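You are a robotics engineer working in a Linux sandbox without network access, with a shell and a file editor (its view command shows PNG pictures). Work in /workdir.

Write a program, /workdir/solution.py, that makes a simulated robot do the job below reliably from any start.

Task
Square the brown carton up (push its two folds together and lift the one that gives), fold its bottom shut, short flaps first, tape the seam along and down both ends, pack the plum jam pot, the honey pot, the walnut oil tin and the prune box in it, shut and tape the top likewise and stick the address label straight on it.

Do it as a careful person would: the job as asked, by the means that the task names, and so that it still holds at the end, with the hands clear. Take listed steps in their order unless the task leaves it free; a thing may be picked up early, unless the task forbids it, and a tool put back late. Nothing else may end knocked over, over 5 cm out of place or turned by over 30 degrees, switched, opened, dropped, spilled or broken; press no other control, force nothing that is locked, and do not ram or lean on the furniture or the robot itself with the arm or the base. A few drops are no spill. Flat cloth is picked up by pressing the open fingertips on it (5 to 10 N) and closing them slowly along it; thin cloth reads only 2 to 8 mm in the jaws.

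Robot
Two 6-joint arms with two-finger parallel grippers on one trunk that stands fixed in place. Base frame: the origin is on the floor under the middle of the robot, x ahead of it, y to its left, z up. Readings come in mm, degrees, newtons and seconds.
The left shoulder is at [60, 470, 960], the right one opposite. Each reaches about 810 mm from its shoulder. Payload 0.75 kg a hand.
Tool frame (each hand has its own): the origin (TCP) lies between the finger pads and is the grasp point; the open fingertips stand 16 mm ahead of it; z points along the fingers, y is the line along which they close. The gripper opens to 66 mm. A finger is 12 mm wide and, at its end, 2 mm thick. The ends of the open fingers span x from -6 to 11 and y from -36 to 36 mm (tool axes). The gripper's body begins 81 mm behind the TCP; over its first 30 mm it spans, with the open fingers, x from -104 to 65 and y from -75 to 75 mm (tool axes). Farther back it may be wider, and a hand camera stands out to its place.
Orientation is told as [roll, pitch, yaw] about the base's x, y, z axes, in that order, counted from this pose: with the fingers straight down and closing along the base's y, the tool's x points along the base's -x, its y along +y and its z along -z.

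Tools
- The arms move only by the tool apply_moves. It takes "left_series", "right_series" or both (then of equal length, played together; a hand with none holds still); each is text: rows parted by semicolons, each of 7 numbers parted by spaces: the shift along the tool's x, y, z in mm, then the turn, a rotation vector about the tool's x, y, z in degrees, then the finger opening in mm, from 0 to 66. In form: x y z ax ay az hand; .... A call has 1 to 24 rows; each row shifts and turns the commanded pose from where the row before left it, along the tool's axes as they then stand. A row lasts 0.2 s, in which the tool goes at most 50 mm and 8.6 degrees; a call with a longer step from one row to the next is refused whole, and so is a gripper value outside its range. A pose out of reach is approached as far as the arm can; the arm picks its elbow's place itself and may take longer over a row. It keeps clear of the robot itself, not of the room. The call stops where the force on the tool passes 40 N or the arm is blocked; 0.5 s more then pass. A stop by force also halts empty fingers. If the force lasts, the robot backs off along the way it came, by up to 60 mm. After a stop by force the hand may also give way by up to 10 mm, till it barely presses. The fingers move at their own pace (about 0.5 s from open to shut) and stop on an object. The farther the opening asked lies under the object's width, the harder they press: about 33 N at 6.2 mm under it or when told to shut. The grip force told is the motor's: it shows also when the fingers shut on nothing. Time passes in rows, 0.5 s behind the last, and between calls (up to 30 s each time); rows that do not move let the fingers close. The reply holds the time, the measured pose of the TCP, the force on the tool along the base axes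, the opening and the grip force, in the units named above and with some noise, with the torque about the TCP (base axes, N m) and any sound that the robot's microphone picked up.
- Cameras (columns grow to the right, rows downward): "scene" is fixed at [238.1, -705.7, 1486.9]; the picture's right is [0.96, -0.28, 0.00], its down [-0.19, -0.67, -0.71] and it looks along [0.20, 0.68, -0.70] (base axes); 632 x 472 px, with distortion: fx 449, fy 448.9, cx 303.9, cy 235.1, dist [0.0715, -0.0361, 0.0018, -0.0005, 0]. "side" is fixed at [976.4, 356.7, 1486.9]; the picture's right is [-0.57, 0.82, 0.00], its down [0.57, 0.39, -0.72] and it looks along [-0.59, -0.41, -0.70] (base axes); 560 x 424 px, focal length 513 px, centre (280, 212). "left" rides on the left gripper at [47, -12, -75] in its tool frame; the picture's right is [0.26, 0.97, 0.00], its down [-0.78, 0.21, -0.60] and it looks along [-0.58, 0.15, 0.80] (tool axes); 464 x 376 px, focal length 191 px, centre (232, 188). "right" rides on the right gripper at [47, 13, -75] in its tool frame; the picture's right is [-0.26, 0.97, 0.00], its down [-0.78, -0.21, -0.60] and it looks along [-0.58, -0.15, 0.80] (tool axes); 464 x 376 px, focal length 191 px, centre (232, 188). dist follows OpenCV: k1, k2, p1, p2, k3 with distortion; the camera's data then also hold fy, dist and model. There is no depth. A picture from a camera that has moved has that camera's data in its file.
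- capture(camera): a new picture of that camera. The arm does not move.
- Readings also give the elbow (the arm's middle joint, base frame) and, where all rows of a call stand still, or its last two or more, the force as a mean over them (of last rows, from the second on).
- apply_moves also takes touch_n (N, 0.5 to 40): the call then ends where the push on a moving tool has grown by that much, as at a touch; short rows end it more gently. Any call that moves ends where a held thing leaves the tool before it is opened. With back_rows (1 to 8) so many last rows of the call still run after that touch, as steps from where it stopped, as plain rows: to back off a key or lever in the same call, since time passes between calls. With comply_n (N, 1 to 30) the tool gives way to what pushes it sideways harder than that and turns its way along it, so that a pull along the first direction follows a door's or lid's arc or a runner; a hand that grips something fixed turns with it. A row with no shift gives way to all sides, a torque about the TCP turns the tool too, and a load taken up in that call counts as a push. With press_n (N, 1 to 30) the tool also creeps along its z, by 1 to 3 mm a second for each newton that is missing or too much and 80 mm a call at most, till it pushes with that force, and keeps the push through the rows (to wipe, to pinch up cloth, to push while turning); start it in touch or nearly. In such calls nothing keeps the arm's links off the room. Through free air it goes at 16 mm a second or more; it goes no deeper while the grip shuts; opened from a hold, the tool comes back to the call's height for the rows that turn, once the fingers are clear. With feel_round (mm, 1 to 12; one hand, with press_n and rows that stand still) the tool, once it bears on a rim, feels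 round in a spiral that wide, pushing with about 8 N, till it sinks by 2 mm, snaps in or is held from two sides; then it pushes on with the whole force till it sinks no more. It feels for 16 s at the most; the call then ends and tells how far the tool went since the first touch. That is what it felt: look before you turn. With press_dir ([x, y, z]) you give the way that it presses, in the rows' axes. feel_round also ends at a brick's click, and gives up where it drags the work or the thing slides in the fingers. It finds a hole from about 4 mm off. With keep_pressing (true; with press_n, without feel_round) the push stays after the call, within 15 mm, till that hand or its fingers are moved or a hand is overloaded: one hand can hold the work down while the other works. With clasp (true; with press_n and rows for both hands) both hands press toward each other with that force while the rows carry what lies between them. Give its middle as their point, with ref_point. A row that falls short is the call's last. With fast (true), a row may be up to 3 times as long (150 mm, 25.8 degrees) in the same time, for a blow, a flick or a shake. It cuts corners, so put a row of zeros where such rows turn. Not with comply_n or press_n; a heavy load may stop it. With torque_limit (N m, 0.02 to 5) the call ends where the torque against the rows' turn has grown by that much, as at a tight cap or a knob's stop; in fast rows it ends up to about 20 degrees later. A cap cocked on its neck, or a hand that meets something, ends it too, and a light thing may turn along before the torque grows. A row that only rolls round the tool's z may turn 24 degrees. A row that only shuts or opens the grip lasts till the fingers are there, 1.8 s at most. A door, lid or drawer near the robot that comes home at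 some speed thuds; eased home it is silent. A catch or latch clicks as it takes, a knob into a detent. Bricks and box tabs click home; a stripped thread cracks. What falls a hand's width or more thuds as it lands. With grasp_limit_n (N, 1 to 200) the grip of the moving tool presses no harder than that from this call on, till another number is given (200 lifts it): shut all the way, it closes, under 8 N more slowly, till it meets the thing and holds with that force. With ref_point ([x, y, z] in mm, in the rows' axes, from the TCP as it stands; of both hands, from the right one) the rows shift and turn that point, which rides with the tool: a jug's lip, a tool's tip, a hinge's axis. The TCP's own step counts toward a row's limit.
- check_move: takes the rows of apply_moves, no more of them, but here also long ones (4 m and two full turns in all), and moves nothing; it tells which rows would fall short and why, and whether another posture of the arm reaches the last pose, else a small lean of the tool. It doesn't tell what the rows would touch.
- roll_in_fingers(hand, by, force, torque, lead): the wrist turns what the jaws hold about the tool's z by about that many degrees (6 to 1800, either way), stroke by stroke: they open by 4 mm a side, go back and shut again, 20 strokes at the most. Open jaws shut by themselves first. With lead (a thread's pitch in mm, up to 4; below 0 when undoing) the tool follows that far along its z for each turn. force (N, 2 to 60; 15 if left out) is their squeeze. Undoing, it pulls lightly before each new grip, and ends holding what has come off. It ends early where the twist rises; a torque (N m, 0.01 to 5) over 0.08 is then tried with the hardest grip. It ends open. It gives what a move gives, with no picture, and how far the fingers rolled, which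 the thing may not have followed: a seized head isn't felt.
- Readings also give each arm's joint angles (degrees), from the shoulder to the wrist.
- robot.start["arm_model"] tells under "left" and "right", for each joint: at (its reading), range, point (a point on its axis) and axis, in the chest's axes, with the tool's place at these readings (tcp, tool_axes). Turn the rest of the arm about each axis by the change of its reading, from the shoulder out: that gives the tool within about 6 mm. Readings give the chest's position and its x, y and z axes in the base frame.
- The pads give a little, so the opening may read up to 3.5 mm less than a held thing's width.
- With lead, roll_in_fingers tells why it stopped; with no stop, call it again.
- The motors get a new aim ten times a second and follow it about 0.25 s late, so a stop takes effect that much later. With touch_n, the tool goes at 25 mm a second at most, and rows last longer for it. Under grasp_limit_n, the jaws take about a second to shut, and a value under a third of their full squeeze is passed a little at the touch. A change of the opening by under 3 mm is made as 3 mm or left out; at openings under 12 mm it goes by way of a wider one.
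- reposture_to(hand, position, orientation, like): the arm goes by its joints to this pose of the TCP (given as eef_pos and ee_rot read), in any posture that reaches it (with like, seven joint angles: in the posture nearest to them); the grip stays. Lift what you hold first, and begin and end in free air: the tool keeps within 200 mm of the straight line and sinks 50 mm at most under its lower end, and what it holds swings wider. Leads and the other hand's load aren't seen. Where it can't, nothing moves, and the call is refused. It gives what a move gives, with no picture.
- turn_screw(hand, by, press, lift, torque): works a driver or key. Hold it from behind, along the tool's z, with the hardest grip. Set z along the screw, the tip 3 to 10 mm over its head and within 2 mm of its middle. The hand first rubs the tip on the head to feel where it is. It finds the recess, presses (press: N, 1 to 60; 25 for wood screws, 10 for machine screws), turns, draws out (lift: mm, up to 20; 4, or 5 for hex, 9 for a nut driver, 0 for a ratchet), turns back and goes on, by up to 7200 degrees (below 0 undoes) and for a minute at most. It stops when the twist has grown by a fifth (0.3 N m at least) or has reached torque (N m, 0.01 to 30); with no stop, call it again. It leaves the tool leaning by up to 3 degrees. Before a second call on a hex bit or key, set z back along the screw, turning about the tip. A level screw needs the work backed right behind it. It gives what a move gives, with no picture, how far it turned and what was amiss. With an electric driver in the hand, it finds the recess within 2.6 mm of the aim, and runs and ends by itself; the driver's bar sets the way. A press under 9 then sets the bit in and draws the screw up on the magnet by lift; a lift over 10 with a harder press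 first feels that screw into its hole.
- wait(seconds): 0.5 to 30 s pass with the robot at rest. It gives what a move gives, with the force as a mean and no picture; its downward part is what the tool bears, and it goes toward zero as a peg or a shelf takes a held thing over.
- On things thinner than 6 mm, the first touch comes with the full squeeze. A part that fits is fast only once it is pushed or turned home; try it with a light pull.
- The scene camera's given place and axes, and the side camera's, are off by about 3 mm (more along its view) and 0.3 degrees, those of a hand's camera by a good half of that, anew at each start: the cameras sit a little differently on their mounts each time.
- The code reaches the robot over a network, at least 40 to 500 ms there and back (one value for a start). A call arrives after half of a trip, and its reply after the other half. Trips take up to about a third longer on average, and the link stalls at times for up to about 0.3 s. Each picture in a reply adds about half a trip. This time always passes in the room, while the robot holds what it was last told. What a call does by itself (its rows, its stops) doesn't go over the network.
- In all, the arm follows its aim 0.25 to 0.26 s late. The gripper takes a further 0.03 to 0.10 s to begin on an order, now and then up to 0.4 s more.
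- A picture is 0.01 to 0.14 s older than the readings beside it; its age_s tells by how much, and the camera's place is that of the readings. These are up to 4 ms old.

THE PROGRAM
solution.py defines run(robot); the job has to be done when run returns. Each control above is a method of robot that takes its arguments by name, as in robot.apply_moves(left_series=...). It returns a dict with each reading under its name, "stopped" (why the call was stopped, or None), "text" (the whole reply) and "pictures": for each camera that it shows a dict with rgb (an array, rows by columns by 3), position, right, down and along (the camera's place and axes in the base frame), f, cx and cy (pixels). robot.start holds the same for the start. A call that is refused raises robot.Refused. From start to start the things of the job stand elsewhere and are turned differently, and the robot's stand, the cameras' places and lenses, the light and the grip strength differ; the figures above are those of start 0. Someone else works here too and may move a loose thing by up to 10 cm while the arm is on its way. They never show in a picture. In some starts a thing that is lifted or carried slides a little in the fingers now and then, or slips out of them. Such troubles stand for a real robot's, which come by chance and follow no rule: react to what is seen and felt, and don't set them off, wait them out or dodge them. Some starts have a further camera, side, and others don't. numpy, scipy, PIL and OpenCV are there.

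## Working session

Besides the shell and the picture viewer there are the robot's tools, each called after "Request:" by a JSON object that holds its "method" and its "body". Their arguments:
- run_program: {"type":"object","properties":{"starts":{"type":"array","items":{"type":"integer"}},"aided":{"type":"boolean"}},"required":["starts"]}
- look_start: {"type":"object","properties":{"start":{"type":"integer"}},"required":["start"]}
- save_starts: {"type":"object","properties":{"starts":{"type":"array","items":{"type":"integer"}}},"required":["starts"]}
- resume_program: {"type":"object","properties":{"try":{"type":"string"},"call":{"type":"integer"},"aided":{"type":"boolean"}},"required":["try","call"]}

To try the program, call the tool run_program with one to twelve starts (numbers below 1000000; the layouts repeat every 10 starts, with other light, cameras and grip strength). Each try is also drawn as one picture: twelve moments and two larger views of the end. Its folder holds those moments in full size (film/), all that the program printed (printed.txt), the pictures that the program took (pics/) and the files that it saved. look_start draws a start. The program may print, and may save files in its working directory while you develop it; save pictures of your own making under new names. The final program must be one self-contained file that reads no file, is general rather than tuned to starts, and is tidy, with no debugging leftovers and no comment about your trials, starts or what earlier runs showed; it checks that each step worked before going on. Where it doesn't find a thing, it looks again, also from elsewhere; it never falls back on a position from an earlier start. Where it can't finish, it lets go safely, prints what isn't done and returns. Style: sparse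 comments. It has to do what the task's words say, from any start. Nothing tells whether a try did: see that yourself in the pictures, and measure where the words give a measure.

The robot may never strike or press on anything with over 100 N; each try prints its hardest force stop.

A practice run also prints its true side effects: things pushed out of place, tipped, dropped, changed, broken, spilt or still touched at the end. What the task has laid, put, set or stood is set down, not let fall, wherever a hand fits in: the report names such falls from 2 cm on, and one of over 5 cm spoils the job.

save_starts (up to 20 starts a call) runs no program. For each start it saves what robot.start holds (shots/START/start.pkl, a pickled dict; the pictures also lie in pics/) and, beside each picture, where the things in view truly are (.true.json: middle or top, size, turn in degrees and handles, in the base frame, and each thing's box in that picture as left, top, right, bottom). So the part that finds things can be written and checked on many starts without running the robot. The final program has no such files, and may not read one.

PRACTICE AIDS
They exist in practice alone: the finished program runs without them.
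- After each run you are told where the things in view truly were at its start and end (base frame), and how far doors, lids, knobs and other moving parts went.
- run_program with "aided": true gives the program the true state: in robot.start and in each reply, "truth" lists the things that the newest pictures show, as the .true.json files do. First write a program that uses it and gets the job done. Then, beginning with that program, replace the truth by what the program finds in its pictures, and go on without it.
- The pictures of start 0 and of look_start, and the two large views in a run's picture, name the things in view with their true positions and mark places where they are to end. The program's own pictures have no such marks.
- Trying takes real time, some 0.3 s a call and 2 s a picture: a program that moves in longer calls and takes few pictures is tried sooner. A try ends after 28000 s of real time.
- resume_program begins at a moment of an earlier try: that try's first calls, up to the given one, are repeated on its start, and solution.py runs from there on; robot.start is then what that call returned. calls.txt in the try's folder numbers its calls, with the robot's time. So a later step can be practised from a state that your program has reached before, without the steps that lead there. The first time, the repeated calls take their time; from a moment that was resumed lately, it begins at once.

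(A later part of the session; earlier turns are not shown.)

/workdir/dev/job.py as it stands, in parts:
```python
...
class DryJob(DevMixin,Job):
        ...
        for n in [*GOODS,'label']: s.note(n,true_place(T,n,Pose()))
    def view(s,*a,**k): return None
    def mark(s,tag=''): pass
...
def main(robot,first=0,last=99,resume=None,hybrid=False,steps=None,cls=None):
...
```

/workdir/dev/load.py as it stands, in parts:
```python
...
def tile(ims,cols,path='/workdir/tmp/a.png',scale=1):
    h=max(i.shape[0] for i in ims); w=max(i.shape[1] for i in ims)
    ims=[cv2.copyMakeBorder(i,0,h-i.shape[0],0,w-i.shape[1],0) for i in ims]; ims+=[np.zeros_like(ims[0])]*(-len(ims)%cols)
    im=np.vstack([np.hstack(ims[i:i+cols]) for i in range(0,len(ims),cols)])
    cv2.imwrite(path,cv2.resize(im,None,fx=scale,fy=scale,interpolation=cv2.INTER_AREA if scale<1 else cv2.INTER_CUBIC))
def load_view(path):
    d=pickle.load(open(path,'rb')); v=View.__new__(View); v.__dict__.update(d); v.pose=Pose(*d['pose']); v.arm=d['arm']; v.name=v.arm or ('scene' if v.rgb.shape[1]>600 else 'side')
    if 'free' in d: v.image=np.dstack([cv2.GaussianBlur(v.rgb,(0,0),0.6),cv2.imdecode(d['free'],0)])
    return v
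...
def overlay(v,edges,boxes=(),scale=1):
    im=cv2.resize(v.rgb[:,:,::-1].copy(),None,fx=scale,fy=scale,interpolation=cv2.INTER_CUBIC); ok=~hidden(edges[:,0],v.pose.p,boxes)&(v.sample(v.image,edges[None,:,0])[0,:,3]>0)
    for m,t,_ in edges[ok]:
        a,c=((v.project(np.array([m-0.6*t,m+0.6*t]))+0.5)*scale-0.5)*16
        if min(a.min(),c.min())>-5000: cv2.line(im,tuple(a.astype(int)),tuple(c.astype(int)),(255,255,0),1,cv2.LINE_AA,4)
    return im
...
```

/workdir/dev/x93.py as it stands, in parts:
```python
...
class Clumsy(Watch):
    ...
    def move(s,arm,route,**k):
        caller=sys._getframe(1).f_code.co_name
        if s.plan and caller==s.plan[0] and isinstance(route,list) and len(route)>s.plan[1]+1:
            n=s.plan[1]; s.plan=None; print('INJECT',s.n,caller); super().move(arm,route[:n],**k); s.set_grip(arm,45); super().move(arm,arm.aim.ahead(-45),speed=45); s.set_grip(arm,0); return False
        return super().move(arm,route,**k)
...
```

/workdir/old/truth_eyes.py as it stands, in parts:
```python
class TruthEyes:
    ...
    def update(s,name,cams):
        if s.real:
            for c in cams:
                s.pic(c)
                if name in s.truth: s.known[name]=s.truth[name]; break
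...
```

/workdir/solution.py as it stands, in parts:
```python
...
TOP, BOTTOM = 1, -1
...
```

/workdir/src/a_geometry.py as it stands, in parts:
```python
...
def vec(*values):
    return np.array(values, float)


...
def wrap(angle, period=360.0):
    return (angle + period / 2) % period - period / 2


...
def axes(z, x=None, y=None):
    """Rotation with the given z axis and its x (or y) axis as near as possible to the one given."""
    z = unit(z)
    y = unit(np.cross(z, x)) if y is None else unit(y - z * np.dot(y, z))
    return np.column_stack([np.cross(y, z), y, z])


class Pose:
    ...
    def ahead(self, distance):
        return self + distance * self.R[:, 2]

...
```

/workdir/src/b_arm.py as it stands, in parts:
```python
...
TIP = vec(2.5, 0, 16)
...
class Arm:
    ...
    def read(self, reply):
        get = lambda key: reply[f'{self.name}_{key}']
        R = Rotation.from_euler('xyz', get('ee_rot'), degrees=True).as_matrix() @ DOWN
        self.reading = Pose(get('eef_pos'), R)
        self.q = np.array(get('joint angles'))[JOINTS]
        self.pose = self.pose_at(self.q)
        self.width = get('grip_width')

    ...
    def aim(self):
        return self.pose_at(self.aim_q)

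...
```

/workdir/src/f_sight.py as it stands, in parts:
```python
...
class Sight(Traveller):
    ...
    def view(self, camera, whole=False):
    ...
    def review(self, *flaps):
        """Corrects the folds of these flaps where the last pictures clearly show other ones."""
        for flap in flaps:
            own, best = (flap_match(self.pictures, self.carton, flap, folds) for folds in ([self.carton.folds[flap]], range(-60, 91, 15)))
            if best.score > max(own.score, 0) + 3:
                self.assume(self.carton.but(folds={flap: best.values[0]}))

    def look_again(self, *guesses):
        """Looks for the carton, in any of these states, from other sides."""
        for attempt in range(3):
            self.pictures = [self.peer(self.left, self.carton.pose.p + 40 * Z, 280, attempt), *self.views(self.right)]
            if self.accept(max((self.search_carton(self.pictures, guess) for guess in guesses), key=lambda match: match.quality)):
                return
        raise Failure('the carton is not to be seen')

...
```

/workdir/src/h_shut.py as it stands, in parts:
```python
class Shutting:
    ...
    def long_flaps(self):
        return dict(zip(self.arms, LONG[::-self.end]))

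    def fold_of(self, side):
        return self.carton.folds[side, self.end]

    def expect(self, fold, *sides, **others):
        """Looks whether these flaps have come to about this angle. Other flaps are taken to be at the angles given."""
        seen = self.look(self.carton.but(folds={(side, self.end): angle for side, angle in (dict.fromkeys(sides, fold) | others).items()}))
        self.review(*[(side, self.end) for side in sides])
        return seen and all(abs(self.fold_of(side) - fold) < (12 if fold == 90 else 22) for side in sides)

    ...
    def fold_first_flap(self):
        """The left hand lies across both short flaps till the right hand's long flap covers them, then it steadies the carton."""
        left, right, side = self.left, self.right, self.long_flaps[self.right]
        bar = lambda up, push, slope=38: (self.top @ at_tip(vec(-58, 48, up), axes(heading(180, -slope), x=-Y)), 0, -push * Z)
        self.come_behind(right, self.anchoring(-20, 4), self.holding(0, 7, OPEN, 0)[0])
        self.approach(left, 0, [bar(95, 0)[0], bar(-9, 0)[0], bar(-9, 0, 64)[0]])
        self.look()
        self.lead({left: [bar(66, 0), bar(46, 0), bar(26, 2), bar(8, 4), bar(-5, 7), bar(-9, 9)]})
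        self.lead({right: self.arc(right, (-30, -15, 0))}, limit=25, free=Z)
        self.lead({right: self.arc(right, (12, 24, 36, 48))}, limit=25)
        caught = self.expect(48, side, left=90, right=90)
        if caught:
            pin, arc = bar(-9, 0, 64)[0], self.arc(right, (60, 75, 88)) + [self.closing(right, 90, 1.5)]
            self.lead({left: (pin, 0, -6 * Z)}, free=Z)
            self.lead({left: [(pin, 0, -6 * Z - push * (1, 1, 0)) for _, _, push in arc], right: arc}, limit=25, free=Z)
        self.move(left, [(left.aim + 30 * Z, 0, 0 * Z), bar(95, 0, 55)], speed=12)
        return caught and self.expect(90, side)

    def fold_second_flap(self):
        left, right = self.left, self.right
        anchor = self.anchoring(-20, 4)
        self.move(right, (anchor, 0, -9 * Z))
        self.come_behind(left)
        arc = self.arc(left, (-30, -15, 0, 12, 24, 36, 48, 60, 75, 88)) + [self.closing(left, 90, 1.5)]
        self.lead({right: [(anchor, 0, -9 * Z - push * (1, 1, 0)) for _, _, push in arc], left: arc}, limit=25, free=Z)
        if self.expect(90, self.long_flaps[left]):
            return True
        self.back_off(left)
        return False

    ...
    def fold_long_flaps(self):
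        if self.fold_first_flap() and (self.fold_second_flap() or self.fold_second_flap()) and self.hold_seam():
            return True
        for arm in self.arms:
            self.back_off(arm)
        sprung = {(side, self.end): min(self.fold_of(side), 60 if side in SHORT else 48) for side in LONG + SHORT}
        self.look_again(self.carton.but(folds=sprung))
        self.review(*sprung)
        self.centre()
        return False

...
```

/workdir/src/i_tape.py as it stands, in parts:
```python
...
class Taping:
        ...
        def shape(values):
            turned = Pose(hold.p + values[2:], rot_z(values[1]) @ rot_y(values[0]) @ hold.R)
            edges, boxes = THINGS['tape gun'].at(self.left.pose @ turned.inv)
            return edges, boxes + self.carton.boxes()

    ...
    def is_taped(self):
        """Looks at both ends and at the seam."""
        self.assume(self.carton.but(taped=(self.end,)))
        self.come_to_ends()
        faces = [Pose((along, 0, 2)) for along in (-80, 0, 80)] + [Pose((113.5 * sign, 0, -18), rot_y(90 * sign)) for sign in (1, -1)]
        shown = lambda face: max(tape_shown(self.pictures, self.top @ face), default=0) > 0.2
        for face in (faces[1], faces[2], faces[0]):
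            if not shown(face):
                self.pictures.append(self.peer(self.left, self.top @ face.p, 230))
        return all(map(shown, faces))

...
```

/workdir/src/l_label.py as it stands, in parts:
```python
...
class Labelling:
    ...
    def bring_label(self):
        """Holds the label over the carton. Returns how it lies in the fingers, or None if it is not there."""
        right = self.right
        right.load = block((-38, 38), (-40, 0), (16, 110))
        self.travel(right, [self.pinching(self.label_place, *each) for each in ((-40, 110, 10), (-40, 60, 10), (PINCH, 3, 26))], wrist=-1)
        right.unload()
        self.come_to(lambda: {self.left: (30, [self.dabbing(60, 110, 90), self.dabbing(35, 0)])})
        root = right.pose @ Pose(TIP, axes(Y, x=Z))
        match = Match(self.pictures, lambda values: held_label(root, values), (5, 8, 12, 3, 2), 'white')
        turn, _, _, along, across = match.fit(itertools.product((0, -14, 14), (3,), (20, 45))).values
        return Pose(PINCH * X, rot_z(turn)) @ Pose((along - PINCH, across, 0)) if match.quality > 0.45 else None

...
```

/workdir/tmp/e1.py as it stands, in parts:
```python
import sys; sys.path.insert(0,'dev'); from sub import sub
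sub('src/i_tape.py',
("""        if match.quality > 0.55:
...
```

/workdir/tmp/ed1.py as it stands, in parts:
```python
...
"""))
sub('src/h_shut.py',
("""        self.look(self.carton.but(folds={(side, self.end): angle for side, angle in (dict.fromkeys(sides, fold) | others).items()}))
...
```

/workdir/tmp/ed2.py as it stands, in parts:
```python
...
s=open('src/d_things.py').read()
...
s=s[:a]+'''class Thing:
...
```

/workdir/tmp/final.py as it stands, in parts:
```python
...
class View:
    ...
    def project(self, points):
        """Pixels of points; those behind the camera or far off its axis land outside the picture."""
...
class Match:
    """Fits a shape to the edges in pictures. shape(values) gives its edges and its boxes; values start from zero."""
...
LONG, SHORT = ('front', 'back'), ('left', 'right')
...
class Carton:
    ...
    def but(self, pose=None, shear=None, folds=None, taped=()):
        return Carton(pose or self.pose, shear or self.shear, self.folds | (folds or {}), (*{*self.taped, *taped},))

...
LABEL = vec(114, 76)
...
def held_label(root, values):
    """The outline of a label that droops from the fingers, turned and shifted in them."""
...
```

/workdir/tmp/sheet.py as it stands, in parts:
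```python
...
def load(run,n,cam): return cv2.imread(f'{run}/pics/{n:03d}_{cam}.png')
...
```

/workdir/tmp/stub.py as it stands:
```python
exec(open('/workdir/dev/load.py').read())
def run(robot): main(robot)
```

```bash
cd /workdir && sed -n '/MARK 7/,$p' runs/093_start306/dev.txt | cut -c1-220; grep -h "LABEL" runs/093_start*/dev.txt; grep -h "MOVED.*address" runs/093_start*/dev.txt
```

```text
MARK 7 tape the top real3125 cpu60 800
S804 find:131 label [ 412.2 -360.8  815. ] 18 err[0.2, 0.7, 0.0] yaw0.5
S809 close_in:145 label [ 412.5 -362.6  815. ] 18 err[0.4, -1.1, 0.0] yaw0.7
   grip819 take_label:44 r w2.3
L827 bring_label:53 q0.68 n82 err[-0.0, -1.1, 0.2] yaw-0.1 tilt0 sh0.2  worst1 
      p[390.8  32.5 792.3] az50.2 up[-0.0, -0.0, 1.0] sh87 ft=90 fb=90 bt=90 bb=90 lt=90 lb=90 rt=90 rb=90
LABEL827 (array([0.7, 3.6, 0. ]), np.float64(3.1))
   MOVED 853 address label [419.0, 7.0, 930.0] [422.0, 4.0, 845.0] 0
L856 check_label:77 q0.55 n78 err[0.7, -0.8, 0.2] yaw-0.2 tilt0 sh0.6  worst2 
      p[392.6  33.  792.3] az50.4 up[0.0, -0.0, 1.0] sh87 ft=90 fb=90 bt=90 bb=90 lt=90 lb=90 rt=90 rb=90
MARK 8 stick the label on real3351 cpu61 857
LABEL819 (array([-2. , -0.1,  0. ]), np.float64(-0.2))
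LABEL813 (array([-0. , -0.8,  0. ]), np.float64(-0.2))
LABEL955 (array([-0.9,  0.1,  0. ]), np.float64(0.4))
LABEL926 (array([-1.2,  0.9,  0. ]), np.float64(0.2))
LABEL917 (array([-1.4,  0.4,  0. ]), np.float64(-0.5))
LABEL943 (array([ 0.4, -1.7,  0. ]), np.float64(-1.4))
LABEL827 (array([0.7, 3.6, 0. ]), np.float64(3.1))
LABEL881 (array([-0.5,  0.2,  0. ]), np.float64(-0.0))
LABEL877 (array([ 0.9, -1. ,  0. ]), np.float64(-0.8))
LABEL884 (array([ 2.7, -0. ,  0. ]), np.float64(-0.4))
LABEL823 (array([0.1, 2.3, 0. ]), np.float64(0.7))
   MOVED 844 address label [412.0, 8.0, 929.0] [415.0, 10.0, 845.0] 0
   MOVED 838 address label [409.0, 9.0, 931.0] [411.0, 10.0, 845.0] 0
   MOVED 980 address label [409.0, 4.0, 930.0] [410.0, 4.0, 845.0] 0
   MOVED 951 address label [410.0, 14.0, 932.0] [414.0, 13.0, 845.0] 0
   MOVED 942 address label [407.0, 9.0, 931.0] [411.0, 9.0, 845.0] 0
   MOVED 968 address label [420.0, 4.0, 931.0] [419.0, 7.0, 845.0] 0
   MOVED 853 address label [419.0, 7.0, 930.0] [422.0, 4.0, 845.0] 0
   MOVED 906 address label [410.0, 12.0, 933.0] [413.0, 12.0, 845.0] 0
   MOVED 902 address label [422.0, 11.0, 931.0] [424.0, 11.0, 845.0] 0
   MOVED 909 address label [417.0, 10.0, 931.0] [418.0, 8.0, 845.0] 0
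   MOVED 848 address label [411.0, 6.0, 930.0] [414.0, 4.0, 845.0] 0
```

```bash
cd /workdir && python - <<'E'
import sys
sys.path.insert(0,'dev'); from sub import sub
sub('src/h_shut.py',
('''    def expect(self, fold, *sides, **others):
        """Looks whether these flaps have come to about this angle. Other flaps are taken to be at the angles given."""
''','''    def expect(self, fold, *sides, covered=False, **others):
        """Looks whether these flaps have come to about this angle. Other flaps are taken to be at the angles given.

        Where the hands cover the carton, only a clear sight of another angle tells against it."""
'''),
('return seen and all(abs(self.fold_of','return (seen or covered) and all(abs(self.fold_of'),
('self.expect(48, side, left=90, right=90)','self.expect(48, side, covered=True, left=90, right=90)'),
('if self.expect(90, self.long_flaps[left]):','if self.expect(90, self.long_flaps[left], covered=True):'),
('''        sprung = {(side, self.end): min(self.fold_of(side), 60 if side in SHORT else 48) for side in LONG + SHORT}
        self.look_again(self.carton.but(folds=sprung))
        self.review(*sprung)
''','''        sprung = lambda short: {(side, self.end): short if side in SHORT else min(self.fold_of(side), 50) for side in LONG + SHORT}
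        self.look_again(*[self.carton.but(folds=sprung(short)) for short in (60, 89)])
        self.review(*sprung(0))
'''))
sub('src/i_tape.py',
('''        for face in (faces[1], faces[2], faces[0]):
''','''        for arm, face in zip(self.arms, faces[3:]):
            if not shown(face):
                self.move(arm, arm.aim.ahead(-40), speed=15, rest=2)
                self.pictures.append(self.view(arm.name))
        for face in (faces[1], faces[2], faces[0]):
'''))
E
cat > tmp/lab.py <<'E'
exec(open('/workdir/dev/load.py').read())
ims=[]
for a in sys.argv[1:]:
    run,n=a.split('/'); n=int(n); d=pickle.load(open(f'/workdir/runs/{run}/look{n:04d}.pkl','rb'))
    vs=[load_view(f'/workdir/runs/{run}/v{k:04d}.pkl') for k in d['views']]
    tool=Pose(*vs[-1].tools[1][:2]); root=tool@Pose(TIP,axes(Y,x=Z))
    T={}
    for v in vs: T.update(v.truth)
    def fit(vs):
        m=Match(vs,lambda values:held_label(root,values),(5,8,12,3,2),'white').fit(itertools.product((0,-14,14),(3,),(20,45))); return m
    m=fit(vs); t=T['address label']
    print(a,'root yaw',round(root.yaw,1),'true label yaw',t['yaw'],'->',round(wrap(t['yaw']+90-root.yaw,180),1),'fit',m.values,round(m.quality,2),m.doubt)
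    for v in vs:
        k=fit([v]); print('    ',v.name,k.values,round(k.quality,2),round(k.support),k.doubt)
        if len(ims)<6:
            im=overlay(v,held_label(root,m.values)[0],(),2); c=(2*v.project(root@vec(45,0,-5))).astype(int); c=np.clip(c,(230,190),np.array(im.shape[1::-1])-(230,190)); ims.append(im[c[1]-190:c[1]+190,c[0]-230:c[0]+230])
tile(ims,3)
E
python tmp/lab.py 093_start306/827 093_start300/819 093_start301/813 093_start303/926 093_start317/823 093_start305/943 093_start309/877
```

```text
093_start306/827 root yaw 50.2 true label yaw -40.0 -> -0.2 fit [ 3.1  5.1 11.4  0.9  1.2] 0.58 [1.9 3.4 7.  1.1 1.9]
     scene [ 0.  3. 20.  0.  0.] 0.0 0 [ 5.  8. 12.  3.  2.]
     left [ 0.3  3.8 21.   0.4  0.1] 0.64 12 [2.3 3.5 8.  1.  2. ]
     right [-14.4  -1.2  10.6  -0.1  -0.1] 0.51 5 [4.8 3.2 6.5 3.  1.9]
093_start300/819 root yaw 51.1 true label yaw -39.0 -> -0.1 fit [-0.2  5.7 17.9 -2.  -0. ] 0.77 [1.3 2.8 6.  0.9 1.5]
     scene [-0.8  4.2 20.9 -0.   0.1] 0.75 20 [2.5 4.2 8.3 2.9 1.7]
     left [-0.3  4.5 22.  -2.2  0. ] 0.64 11 [2.4 3.8 8.8 1.  2. ]
     right [-1.8  1.8 18.3 -0.  -0.2] 0.58 6 [1.7 4.8 9.6 3.  1.9]
093_start301/813 root yaw 50.4 true label yaw -40.0 -> -0.4 fit [-0.2  4.9 17.8 -0.  -0.6] 0.72 [1.3 2.5 5.4 1.  1.6]
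     scene [-2.3  4.5 19.   0.1 -0.3] 0.7 18 [3.2 4.  8.  3.  1.7]
     left [-0.   3.2 20.6 -0.   0. ] 0.73 12 [2.3 3.5 8.1 1.  2. ]
     right [-14.3  -1.1  11.6  -0.1   0. ] 0.53 5 [4.8 3.2 6.5 3.  1.9]
093_start303/926 root yaw 50.3 true label yaw -39.0 -> 0.7 fit [ 0.2  5.7 12.2 -1.2  0.8] 0.79 [1.3 2.8 6.  0.9 1.4]
     scene [-0.9  1.2 21.4  0.   0.5] 0.76 20 [1.9 4.5 9.  3.  1.5]
     left [ 0.5  4.  20.  -1.1  0.1] 0.72 12 [2.3 3.5 8.1 1.  2. ]
     right [-7.9 -5.3 31.8 -0.4  1.1] 0.66 9 [1.5 4.5 8.9 3.  1.6]
093_start317/823 root yaw 49.2 true label yaw -41.0 -> -0.2 fit [ 0.7  4.8 17.7  0.1  1.8] 0.75 [1.1 3.1 6.5 0.8 1.2]
     scene [ 1.   3.6 20.   0.3  1.8] 0.78 20 [1.4 5.1 9.8 2.8 1.3]
     left [ 0.2  4.3 20.8 -0.1  0.1] 0.63 12 [2.3 3.5 8.1 1.  2. ]
     right [ 0.8  4.4 18.5 -0.   0.1] 0.59 8 [1.7 4.2 8.4 3.  1.9]
093_start305/943 root yaw 48.7 true label yaw -43.0 -> -1.7 fit [-1.4  4.  18.3  0.5 -0.6] 0.75 [1.1 2.7 5.7 0.8 1.2]
     scene [-2.6  2.4 20.4  0.  -0.1] 0.76 20 [2.2 4.4 8.8 3.  1.6]
     side [-1.6  2.7 19.4  0.2 -0.8] 0.71 19 [ 1.6  5.8 10.2  2.6  1.5]
     left [-1.   3.7 19.6  0.6 -0. ] 0.64 12 [2.4 3.5 8.  1.  2. ]
     right [-1.3  3.  19.8 -0.  -0.2] 0.45 5 [1.7 4.8 9.6 3.  1.9]
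093_start309/877 root yaw 50.9 true label yaw -39.0 -> 0.1 fit [-0.8  2.1 21.8  0.9 -0.4] 0.8 [1.1 2.3 4.9 0.8 1.3]
     scene [-1.9  3.3 18.2  0.1 -0.3] 0.68 13 [3.1 4.4 8.8 3.  1.7]
     side [ 0.2  3.6 21.9  1.2  0.1] 0.8 21 [2.4 4.5 8.6 2.  1.7]
     left [-0.5  1.4 23.1  0.1 -0.1] 0.69 13 [2.3 3.3 7.6 1.  2. ]
     right [-1.3  3.5 20.2 -0.  -0.1] 0.58 8 [1.8 4.7 9.4 3.  1.9]
```

View /workdir/tmp/a.png

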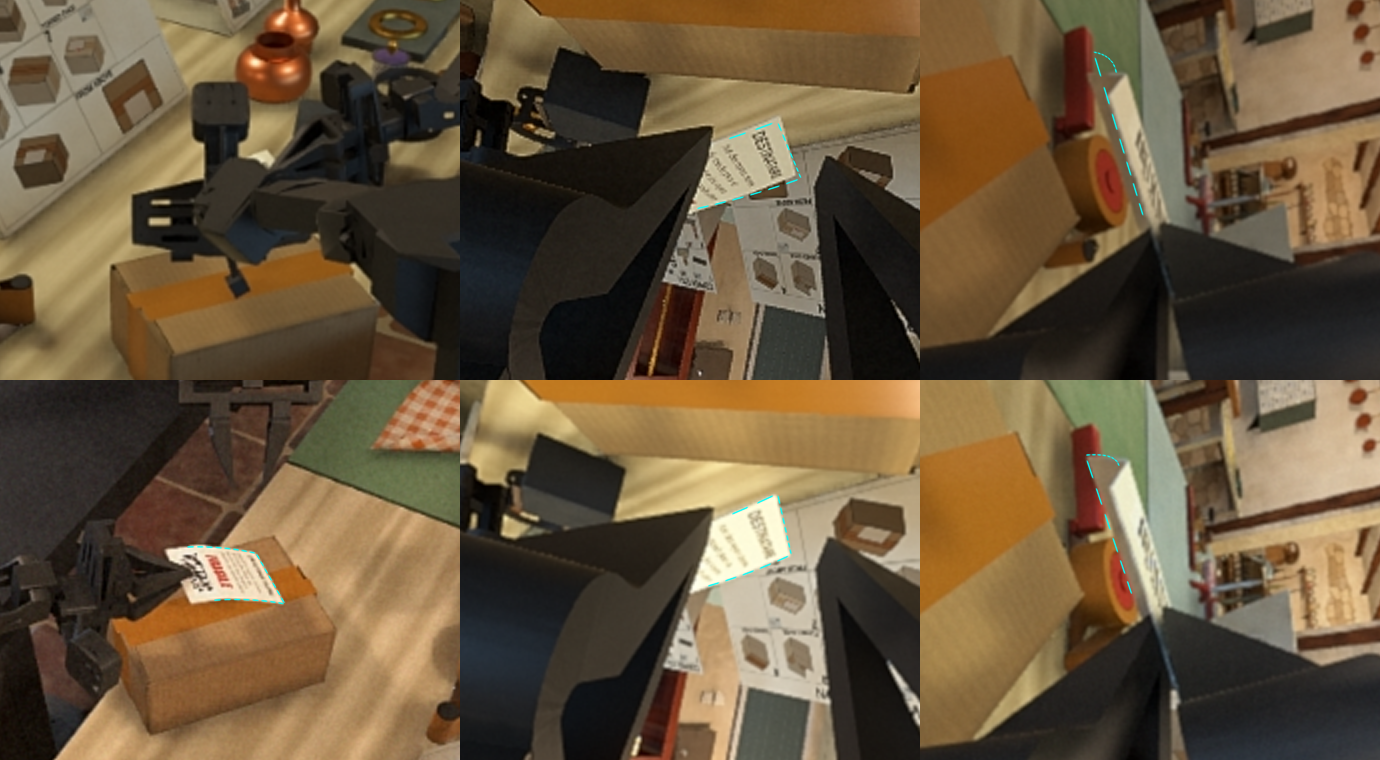

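```bash
cd /workdir && python - <<'E'
import sys
sys.path.insert(0,'dev'); from sub import sub
sub('src/l_label.py',
('''        match = Match(self.pictures, lambda values: held_label(root, values), (5, 8, 12, 3, 2), 'white')
''','''        views = [view for view in self.pictures if view.arm is not right]  # its own camera sees the label edge on
        match = Match(views, lambda values: held_label(root, values), (5, 8, 12, 3, 2), 'white')
'''))
E
cat > tmp/lab2.py <<'E'
exec(open('/workdir/dev/load.py').read())
import re
for f in sorted(_g.glob('/workdir/runs/09[013]_start*/dev.txt')):
    run=f.split('/')[-2]
    for n in re.findall(r'LABEL(\d+)',open(f).read()):
        n=int(n)
        try: d=pickle.load(open(f'/workdir/runs/{run}/look{n:04d}.pkl','rb'))
        except Exception: continue
        vs=[load_view(f'/workdir/runs/{run}/v{k:04d}.pkl') for k in d['views']]
        tool=Pose(*vs[-1].tools[1][:2]); root=tool@Pose(TIP,axes(Y,x=Z)); T={}
        for v in vs: T.update(v.truth)
        fit=lambda vs:Match(vs,lambda values:held_label(root,values),(5,8,12,3,2),'white').fit(itertools.product((0,-14,14),(3,),(20,45)))
        t=T.get('address label')
        print(run,n,'true',t and round(wrap(t['yaw']+90-root.yaw,180),1),*[f'| {k} {m.values[0]:5.1f} q{m.quality:.2f}' for k,m in (('all',fit(vs)),('noR',fit([v for v in vs if v.name!='right'])),('noR noSide',fit([v for v in vs if v.name not in('right','side')])),('L',fit([v for v in vs if v.name=='left'])))])
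E
python tmp/lab2.py
```

```text
090_start61 868 true -0.6 | all   0.2 q0.74 | noR  -0.1 q0.75 | noR noSide  -0.3 q0.68 | L   0.4 q0.72
090_start63 848 true 0.5 | all   1.6 q0.70 | noR   0.9 q0.76 | noR noSide   0.7 q0.59 | L   0.6 q0.61
090_start65 848 true -0.7 | all  -0.3 q0.71 | noR  -0.4 q0.77 | noR noSide   0.4 q0.71 | L   0.0 q0.68
090_start67 854 true -1.2 | all  -0.5 q0.78 | noR  -0.6 q0.78 | noR noSide  -0.5 q0.73 | L  -0.7 q0.64
090_start69 851 true 0.7 | all  -0.2 q0.74 | noR   0.1 q0.75 | noR noSide  -0.2 q0.80 | L  -0.2 q0.69
090_start70 906 true -0.1 | all  -0.7 q0.76 | noR  -0.8 q0.78 | noR noSide  -0.1 q0.64 | L  -0.2 q0.66
090_start72 922 true -0.8 | all  -0.2 q0.78 | noR  -0.4 q0.80 | noR noSide  -0.8 q0.76 | L  -0.5 q0.65
090_start73 853 true 1.0 | all   0.8 q0.78 | noR   1.2 q0.78 | noR noSide   0.1 q0.71 | L   0.1 q0.71
091_start101 881 true 0.2 | all   0.3 q0.76 | noR   0.1 q0.78 | noR noSide   0.2 q0.72 | L   0.3 q0.65
091_start102 816 true -0.6 | all  -1.4 q0.74 | noR  -1.0 q0.79 | noR noSide  -1.0 q0.79 | L  -0.7 q0.68
091_start104 815 true -1.4 | all  -0.8 q0.78 | noR  -1.2 q0.79 | noR noSide  -1.2 q0.79 | L  -0.6 q0.68
091_start105 823 true -0.4 | all  -1.1 q0.67 | noR  -0.8 q0.76 | noR noSide  -0.8 q0.76 | L  -0.2 q0.73
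091_start106 875 true -0.4 | all  -0.4 q0.74 | noR  -0.5 q0.79 | noR noSide  -0.2 q0.72 | L   0.0 q0.71
091_start107 829 true -0.0 | all  -0.1 q0.80 | noR  -0.5 q0.81 | noR noSide  -0.5 q0.81 | L  -0.5 q0.72
091_start108 870 true -0.7 | all  -1.0 q0.73 | noR  -1.0 q0.73 | noR noSide  -0.8 q0.59 | L  -0.3 q0.65
091_start109 808 true 0.4 | all   0.8 q0.67 | noR   0.7 q0.71 | noR noSide   0.7 q0.71 | L  -0.7 q0.67
091_start110 897 true -0.0 | all   0.2 q0.66 | noR  -0.2 q0.70 | noR noSide  -0.2 q0.76 | L  -0.1 q0.71
091_start118 879 true -0.0 | all  -0.6 q0.71 | noR  -1.1 q0.73 | noR noSide  -0.3 q0.65 | L  -0.2 q0.71
093_start300 819 true -0.1 | all  -0.2 q0.77 | noR   0.1 q0.76 | noR noSide   0.1 q0.76 | L  -0.3 q0.64
093_start301 813 true -0.4 | all  -0.2 q0.72 | noR  -1.3 q0.73 | noR noSide  -1.3 q0.73 | L  -0.0 q0.73
093_start302 955 true 0.1 | all   0.4 q0.74 | noR   0.3 q0.76 | noR noSide  -0.8 q0.66 | L   0.0 q0.64
093_start303 926 true 0.7 | all   0.2 q0.79 | noR   0.4 q0.81 | noR noSide   0.4 q0.81 | L   0.5 q0.72
093_start304 917 true -0.0 | all  -0.5 q0.77 | noR  -0.4 q0.82 | noR noSide  -0.2 q0.78 | L   0.4 q0.64
093_start305 943 true -1.7 | all  -1.4 q0.75 | noR  -1.5 q0.77 | noR noSide  -1.4 q0.76 | L  -1.0 q0.64
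093_start306 827 true -0.2 | all   3.1 q0.58 | noR   0.3 q0.64 | noR noSide   0.3 q0.64 | L   0.3 q0.64
093_start307 881 true 0.0 | all  -0.0 q0.62 | noR   0.2 q0.62 | noR noSide   0.2 q0.81 | L  -0.1 q0.69
093_start309 877 true 0.1 | all  -0.8 q0.80 | noR  -0.5 q0.80 | noR noSide  -0.4 q0.72 | L  -0.5 q0.69
093_start310 884 true -0.5 | all  -0.4 q0.70 | noR  -0.4 q0.68 | noR noSide  -0.1 q0.52 | L   0.1 q0.71
093_start317 823 true -0.2 | all   0.7 q0.75 | noR   0.9 q0.79 | noR noSide   0.9 q0.79 | L   0.2 q0.63
```

```bash
cd /workdir && sed -i 's/    def view(s,\*a,\*\*k): return None/    def view(s,*a,**k): return type("V",(),dict(arm=None))()/' dev/job.py && cat > dev/x94.py <<'E'
exec(open('/workdir/dev/load.py').read())
class Clumsy(Watch):
    plan=[]
    def expect(s,fold,*a,**k):
        key=(sys._getframe(1).f_code.co_name,fold,s.end); r=super().expect(fold,*a,**k)
        if key in s.plan: s.plan.remove(key); print('INJECT',s.n,key); return False
        return r
    def come_to_ends(s):
        key=(sys._getframe(1).f_code.co_name,s.end); super().come_to_ends()
        if key in s.plan: s.plan.remove(key); print('INJECT',s.n,key); s.pictures=[]
def run(robot):
    n=int(os.getcwd().split('start')[-1]) if 'start' in os.getcwd() else -1
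    Clumsy.blind=n in (308,303,318,312,319,326,327,329)
    Clumsy.plan={318:[('hold_seam',90,BOTTOM)],311:[('hold_seam',90,TOP),('is_taped',BOTTOM)],312:[('fold_first_flap',48,BOTTOM),('fold_second_flap',90,TOP)],314:[('fold_first_flap',48,TOP),('is_taped',TOP)],
        315:[('fold_second_flap',90,BOTTOM),('fold_first_flap',90,TOP)],319:[('is_taped',BOTTOM),('is_taped',TOP)],320:[('fold_first_flap',90,BOTTOM)],327:[('hold_seam',90,TOP)]}.get(n,[])
    main(robot,cls=Clumsy)
E
cp tmp/stub.py solution.py; python dev/dry.py 8 2>&1 | tail -3; cp dev/x94.py solution.py; mkdir -p old/src_094 && cp src/*.py old/src_094/
```

```text
drop_grip            2    50   83    5   44   64   64  288    0   77 <<
back_off             1    56  138   40   40   86    8  177   77   77 <<
dry ok 575 calls
```

Request:
{"method": "run_program", "body": {"starts": [308,303,318,311,312,314,315,319,320,326,327,329], "aided": true}}

```text
start 308: the program ran to its end; ended at 1213 s after 854 calls; force stops 0; side effects: none; picture: runs/094_start308/film.png
truly, at the start (base frame, mm): brown carton middle [411.0, 33.0, 742.0], turned -90.0 degrees; plum jam pot middle [374.0, 249.0, 771.0], turned 139.0 degrees; brown carton inside top [367.0, 33.0, 818.0], turned -90.0 degrees; honey pot middle [379.0, 347.0, 771.0], turned -51.0 degrees; walnut oil tin middle [469.0, 249.0, 770.0], turned 35.0 degrees; prune box middle [576.0, 292.0, 760.0], turned 17.0 degrees; address label middle [518.0, -339.0, 815.0], turned -107.0 degrees; brown carton back bottom flap middle [323.0, -117.0, 751.0], turned to 0.0 degrees (shut 90.0, open 0.0); brown carton front bottom flap middle [323.0, 33.0, 742.0], turned to 0.0 degrees (shut 90.0, open 0.0); brown carton left bottom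 flap middle [326.0, 68.0, 748.0], turned to 0.0 degrees (shut 90.0, open 0.0); brown carton right bottom flap middle [328.0, -152.0, 744.0], turned to -0.0 degrees (shut 90.0, open 0.0); brown carton back wall middle [412.0, -116.0, 751.0], turned to 178.0 degrees (shut 90.0, open 0.0); brown carton left wall middle [411.0, 69.0, 748.0], turned to 2.0 degrees (shut 90.0, open 0.0); brown carton right wall middle [412.0, -152.0, 744.0], turned to 2.0 degrees (shut 90.0, open 0.0); brown carton back top flap middle [501.0, -116.0, 751.0], turned to 0.0 degrees (shut 90.0, open 0.0); brown carton front top flap middle [500.0, 34.0, 742.0], turned to 0.0 degrees (shut 90.0, open 0.0)
truly, at the end (base frame, mm): brown carton middle [447.0, -16.0, 792.0], turned -130.0 degrees; plum jam pot middle [419.0, 12.0, 774.0], turned -142.0 degrees; brown carton inside top [388.0, 34.0, 748.0], turned -130.0 degrees; honey pot middle [359.0, 59.0, 774.0], turned -72.0 degrees; walnut oil tin middle [429.0, 89.0, 777.0], turned 140.0 degrees; prune box middle [344.0, -17.0, 767.0], turned -40.0 degrees; address label middle [409.0, 7.0, 845.0], turned -39.0 degrees; brown carton right top flap middle [338.0, -24.0, 839.0], turned to 90.0 degrees (shut 90.0, open 0.0); brown carton right wall middle [314.0, -55.0, 792.0], turned to 87.5 degrees (shut 90.0, open 0.0); brown carton back top flap middle [355.0, 53.0, 843.0], turned to 90.0 degrees (shut 90.0, open 0.0); brown carton front top flap middle [418.0, 9.0, 843.0], turned to 90.3 degrees (shut 90.0, open 0.0); brown carton left top flap middle [435.0, 87.0, 839.0], turned to 90.0 degrees (shut 90.0, open 0.0); brown carton back wall middle [325.0, 78.0, 792.0], turned to 92.5 degrees (shut 90.0, open 0.0); brown carton left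 wall middle [458.0, 117.0, 792.0], turned to 87.5 degrees (shut 90.0, open 0.0); brown carton front bottom flap middle [418.0, 9.0, 742.0], turned to 90.0 degrees (shut 90.0, open 0.0); brown carton back bottom flap middle [355.0, 53.0, 742.0], turned to 90.0 degrees (shut 90.0, open 0.0)
truly, parts that move: brown carton back bottom flap turns from 90 (shut) to 0 (open) degrees: 0 at the start, -94.6 to 90.3 on the way, 90 at the end; brown carton front bottom flap turns from 90 (shut) to 0 (open) degrees: 0 at the start, -71.4 to 90.3 on the way, 90 at the end; brown carton left bottom flap turns from 90 (shut) to 0 (open) degrees: 0 at the start, 0 to 111.2 on the way, 89.7 at the end; brown carton right bottom flap turns from 90 (shut) to 0 (open) degrees: -0 at the start, -20.3 to 111.8 on the way, 89.7 at the end; brown carton back wall turns from 90 (shut) to 0 (open) degrees: 178 at the start, 45 to 178 on the way, 92.5 at the end; brown carton left wall turns from 90 (shut) to 0 (open) degrees: 2 at the start, 2 to 135 on the way, 87.5 at the end; brown carton right wall turns from 90 (shut) to 0 (open) degrees: 2 at the start, 2 to 135 on the way, 87.5 at the end; brown carton back top flap turns from 90 (shut) to 0 (open) degrees: 0 at the start, -77.2 to 90.3 on the way, 90 at the end
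all done

start 303: the program ran to its end; ended at 1128 s after 863 calls; force stops 0; side effects: none; picture: runs/094_start303/film.png
truly, at the start (base frame, mm): brown carton middle [473.0, 35.0, 742.0], turned -90.0 degrees; plum jam pot middle [407.0, 255.0, 771.0], turned -152.0 degrees; brown carton inside top [428.0, 35.0, 818.0], turned -90.0 degrees; honey pot middle [384.0, 364.0, 771.0], turned 133.0 degrees; walnut oil tin middle [505.0, 248.0, 770.0], turned 145.0 degrees; prune box middle [498.0, 345.0, 760.0], turned 54.0 degrees; address label middle [410.0, -340.0, 815.0], turned -90.0 degrees; brown carton back bottom flap middle [384.0, -115.0, 751.0], turned to 0.0 degrees (shut 90.0, open 0.0); brown carton front bottom flap middle [384.0, 35.0, 742.0], turned to 0.0 degrees (shut 90.0, open 0.0); brown carton left bottom flap middle [388.0, 70.0, 748.0], turned to 0.0 degrees (shut 90.0, open 0.0); red tape gun middle [677.0, 211.0, 769.0], turned -90.0 degrees; brown carton right bottom flap middle [388.0, -150.0, 744.0], turned to -0.0 degrees (shut 90.0, open 0.0); brown carton left wall middle [473.0, 70.0, 748.0], turned to 2.0 degrees (shut 90.0, open 0.0); brown carton back wall middle [473.0, -115.0, 751.0], turned to 178.0 degrees (shut 90.0, open 0.0); brown carton left top flap middle [558.0, 70.0, 748.0], turned to 0.0 degrees (shut 90.0, open 0.0); brown carton right wall middle [473.0, -150.0, 744.0], turned to 2.0 degrees (shut 90.0, open 0.0)
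truly, at the end (base frame, mm): brown carton middle [451.0, -12.0, 792.0], turned -129.0 degrees; plum jam pot middle [424.0, 16.0, 774.0], turned -135.0 degrees; brown carton inside top [392.0, 36.0, 748.0], turned -129.0 degrees; honey pot middle [362.0, 66.0, 774.0], turned 112.0 degrees; walnut oil tin middle [434.0, 89.0, 777.0], turned -39.0 degrees; prune box middle [347.0, -15.0, 767.0], turned -39.0 degrees; address label middle [416.0, 11.0, 845.0], turned -39.0 degrees; brown carton right top flap middle [342.0, -22.0, 839.0], turned to 90.0 degrees (shut 90.0, open 0.0); brown carton right wall middle [319.0, -53.0, 792.0], turned to 87.4 degrees (shut 90.0, open 0.0); brown carton back top flap middle [358.0, 56.0, 843.0], turned to 90.0 degrees (shut 90.0, open 0.0); brown carton front top flap middle [421.0, 12.0, 843.0], turned to 90.3 degrees (shut 90.0, open 0.0); brown carton left top flap middle [437.0, 90.0, 839.0], turned to 90.0 degrees (shut 90.0, open 0.0); brown carton back wall middle [328.0, 80.0, 792.0], turned to 92.6 degrees (shut 90.0, open 0.0); brown carton left wall middle [460.0, 120.0, 792.0], turned to 87.4 degrees (shut 90.0, open 0.0); brown carton front bottom flap middle [421.0, 12.0, 742.0], turned to 90.0 degrees (shut 90.0, open 0.0); brown carton back bottom flap middle [358.0, 56.0, 742.0], turned to 90.0 degrees (shut 90.0, open 0.0)
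truly, parts that move: brown carton back bottom flap turns from 90 (shut) to 0 (open) degrees: 0 at the start, -93.4 to 90.3 on the way, 90 at the end; brown carton front bottom flap turns from 90 (shut) to 0 (open) degrees: 0 at the start, -72.4 to 90.3 on the way, 90 at the end; brown carton left bottom flap turns from 90 (shut) to 0 (open) degrees: 0 at the start, 0 to 111.4 on the way, 89.7 at the end; brown carton right bottom flap turns from 90 (shut) to 0 (open) degrees: -0 at the start, -20.8 to 114.2 on the way, 89.7 at the end; brown carton left wall turns from 90 (shut) to 0 (open) degrees: 2 at the start, 2 to 135 on the way, 87.4 at the end; brown carton back wall turns from 90 (shut) to 0 (open) degrees: 178 at the start, 45 to 178 on the way, 92.6 at the end; brown carton left top flap turns from 90 (shut) to 0 (open) degrees: 0 at the start, -75.3 to 113.8 on the way, 90 at the end; brown carton right wall turns from 90 (shut) to 0 (open) degrees: 2 at the start, 2 to 135 on the way, 87.4 at the end
all done

start 318: the program ran to its end; ended at 1644 s after 922 calls; force stops 0; side effects: none; picture: runs/094_start318/film.png
truly, at the start (base frame, mm): brown carton middle [411.0, 33.0, 742.0], turned -90.0 degrees; plum jam pot middle [374.0, 249.0, 771.0], turned 139.0 degrees; brown carton inside top [367.0, 33.0, 818.0], turned -90.0 degrees; honey pot middle [379.0, 347.0, 771.0], turned -51.0 degrees; walnut oil tin middle [469.0, 249.0, 770.0], turned 35.0 degrees; prune box middle [576.0, 292.0, 760.0], turned 17.0 degrees; address label middle [518.0, -339.0, 815.0], turned -107.0 degrees; brown carton back bottom flap middle [323.0, -117.0, 751.0], turned to 0.0 degrees (shut 90.0, open 0.0); brown carton front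 bottom flap middle [323.0, 33.0, 742.0], turned to 0.0 degrees (shut 90.0, open 0.0); brown carton back wall middle [412.0, -116.0, 751.0], turned to 178.0 degrees (shut 90.0, open 0.0); brown carton left bottom flap middle [326.0, 68.0, 748.0], turned to 0.0 degrees (shut 90.0, open 0.0); brown carton left wall middle [411.0, 69.0, 748.0], turned to 2.0 degrees (shut 90.0, open 0.0); brown carton back top flap middle [501.0, -116.0, 751.0], turned to 0.0 degrees (shut 90.0, open 0.0); brown carton front top flap middle [500.0, 34.0, 742.0], turned to 0.0 degrees (shut 90.0, open 0.0); brown carton left top flap middle [496.0, 69.0, 748.0], turned to 0.0 degrees (shut 90.0, open 0.0); label feeder middle [543.0, -347.0, 777.0], turned -107.0 degrees
truly, at the end (base frame, mm): brown carton middle [450.0, -14.0, 792.0], turned -129.0 degrees; plum jam pot middle [424.0, 14.0, 774.0], turned 138.0 degrees; brown carton inside top [390.0, 34.0, 748.0], turned -129.0 degrees; honey pot middle [361.0, 64.0, 774.0], turned -72.0 degrees; walnut oil tin middle [431.0, 91.0, 777.0], turned 142.0 degrees; prune box middle [347.0, -15.0, 767.0], turned -39.0 degrees; address label middle [411.0, 11.0, 845.0], turned -39.0 degrees; brown carton right top flap middle [341.0, -24.0, 839.0], turned to 90.0 degrees (shut 90.0, open 0.0); brown carton right wall middle [318.0, -54.0, 792.0], turned to 88.0 degrees (shut 90.0, open 0.0); brown carton back top flap middle [357.0, 55.0, 843.0], turned to 89.9 degrees (shut 90.0, open 0.0); brown carton front top flap middle [420.0, 10.0, 843.0], turned to 90.3 degrees (shut 90.0, open 0.0); brown carton left top flap middle [436.0, 89.0, 839.0], turned to 90.0 degrees (shut 90.0, open 0.0); brown carton back wall middle [328.0, 79.0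, 792.0], turned to 92.0 degrees (shut 90.0, open 0.0); brown carton left wall middle [459.0, 119.0, 792.0], turned to 88.0 degrees (shut 90.0, open 0.0); brown carton front bottom flap middle [420.0, 10.0, 742.0], turned to 90.0 degrees (shut 90.0, open 0.0); brown carton back bottom flap middle [357.0, 55.0, 742.0], turned to 90.0 degrees (shut 90.0, open 0.0)
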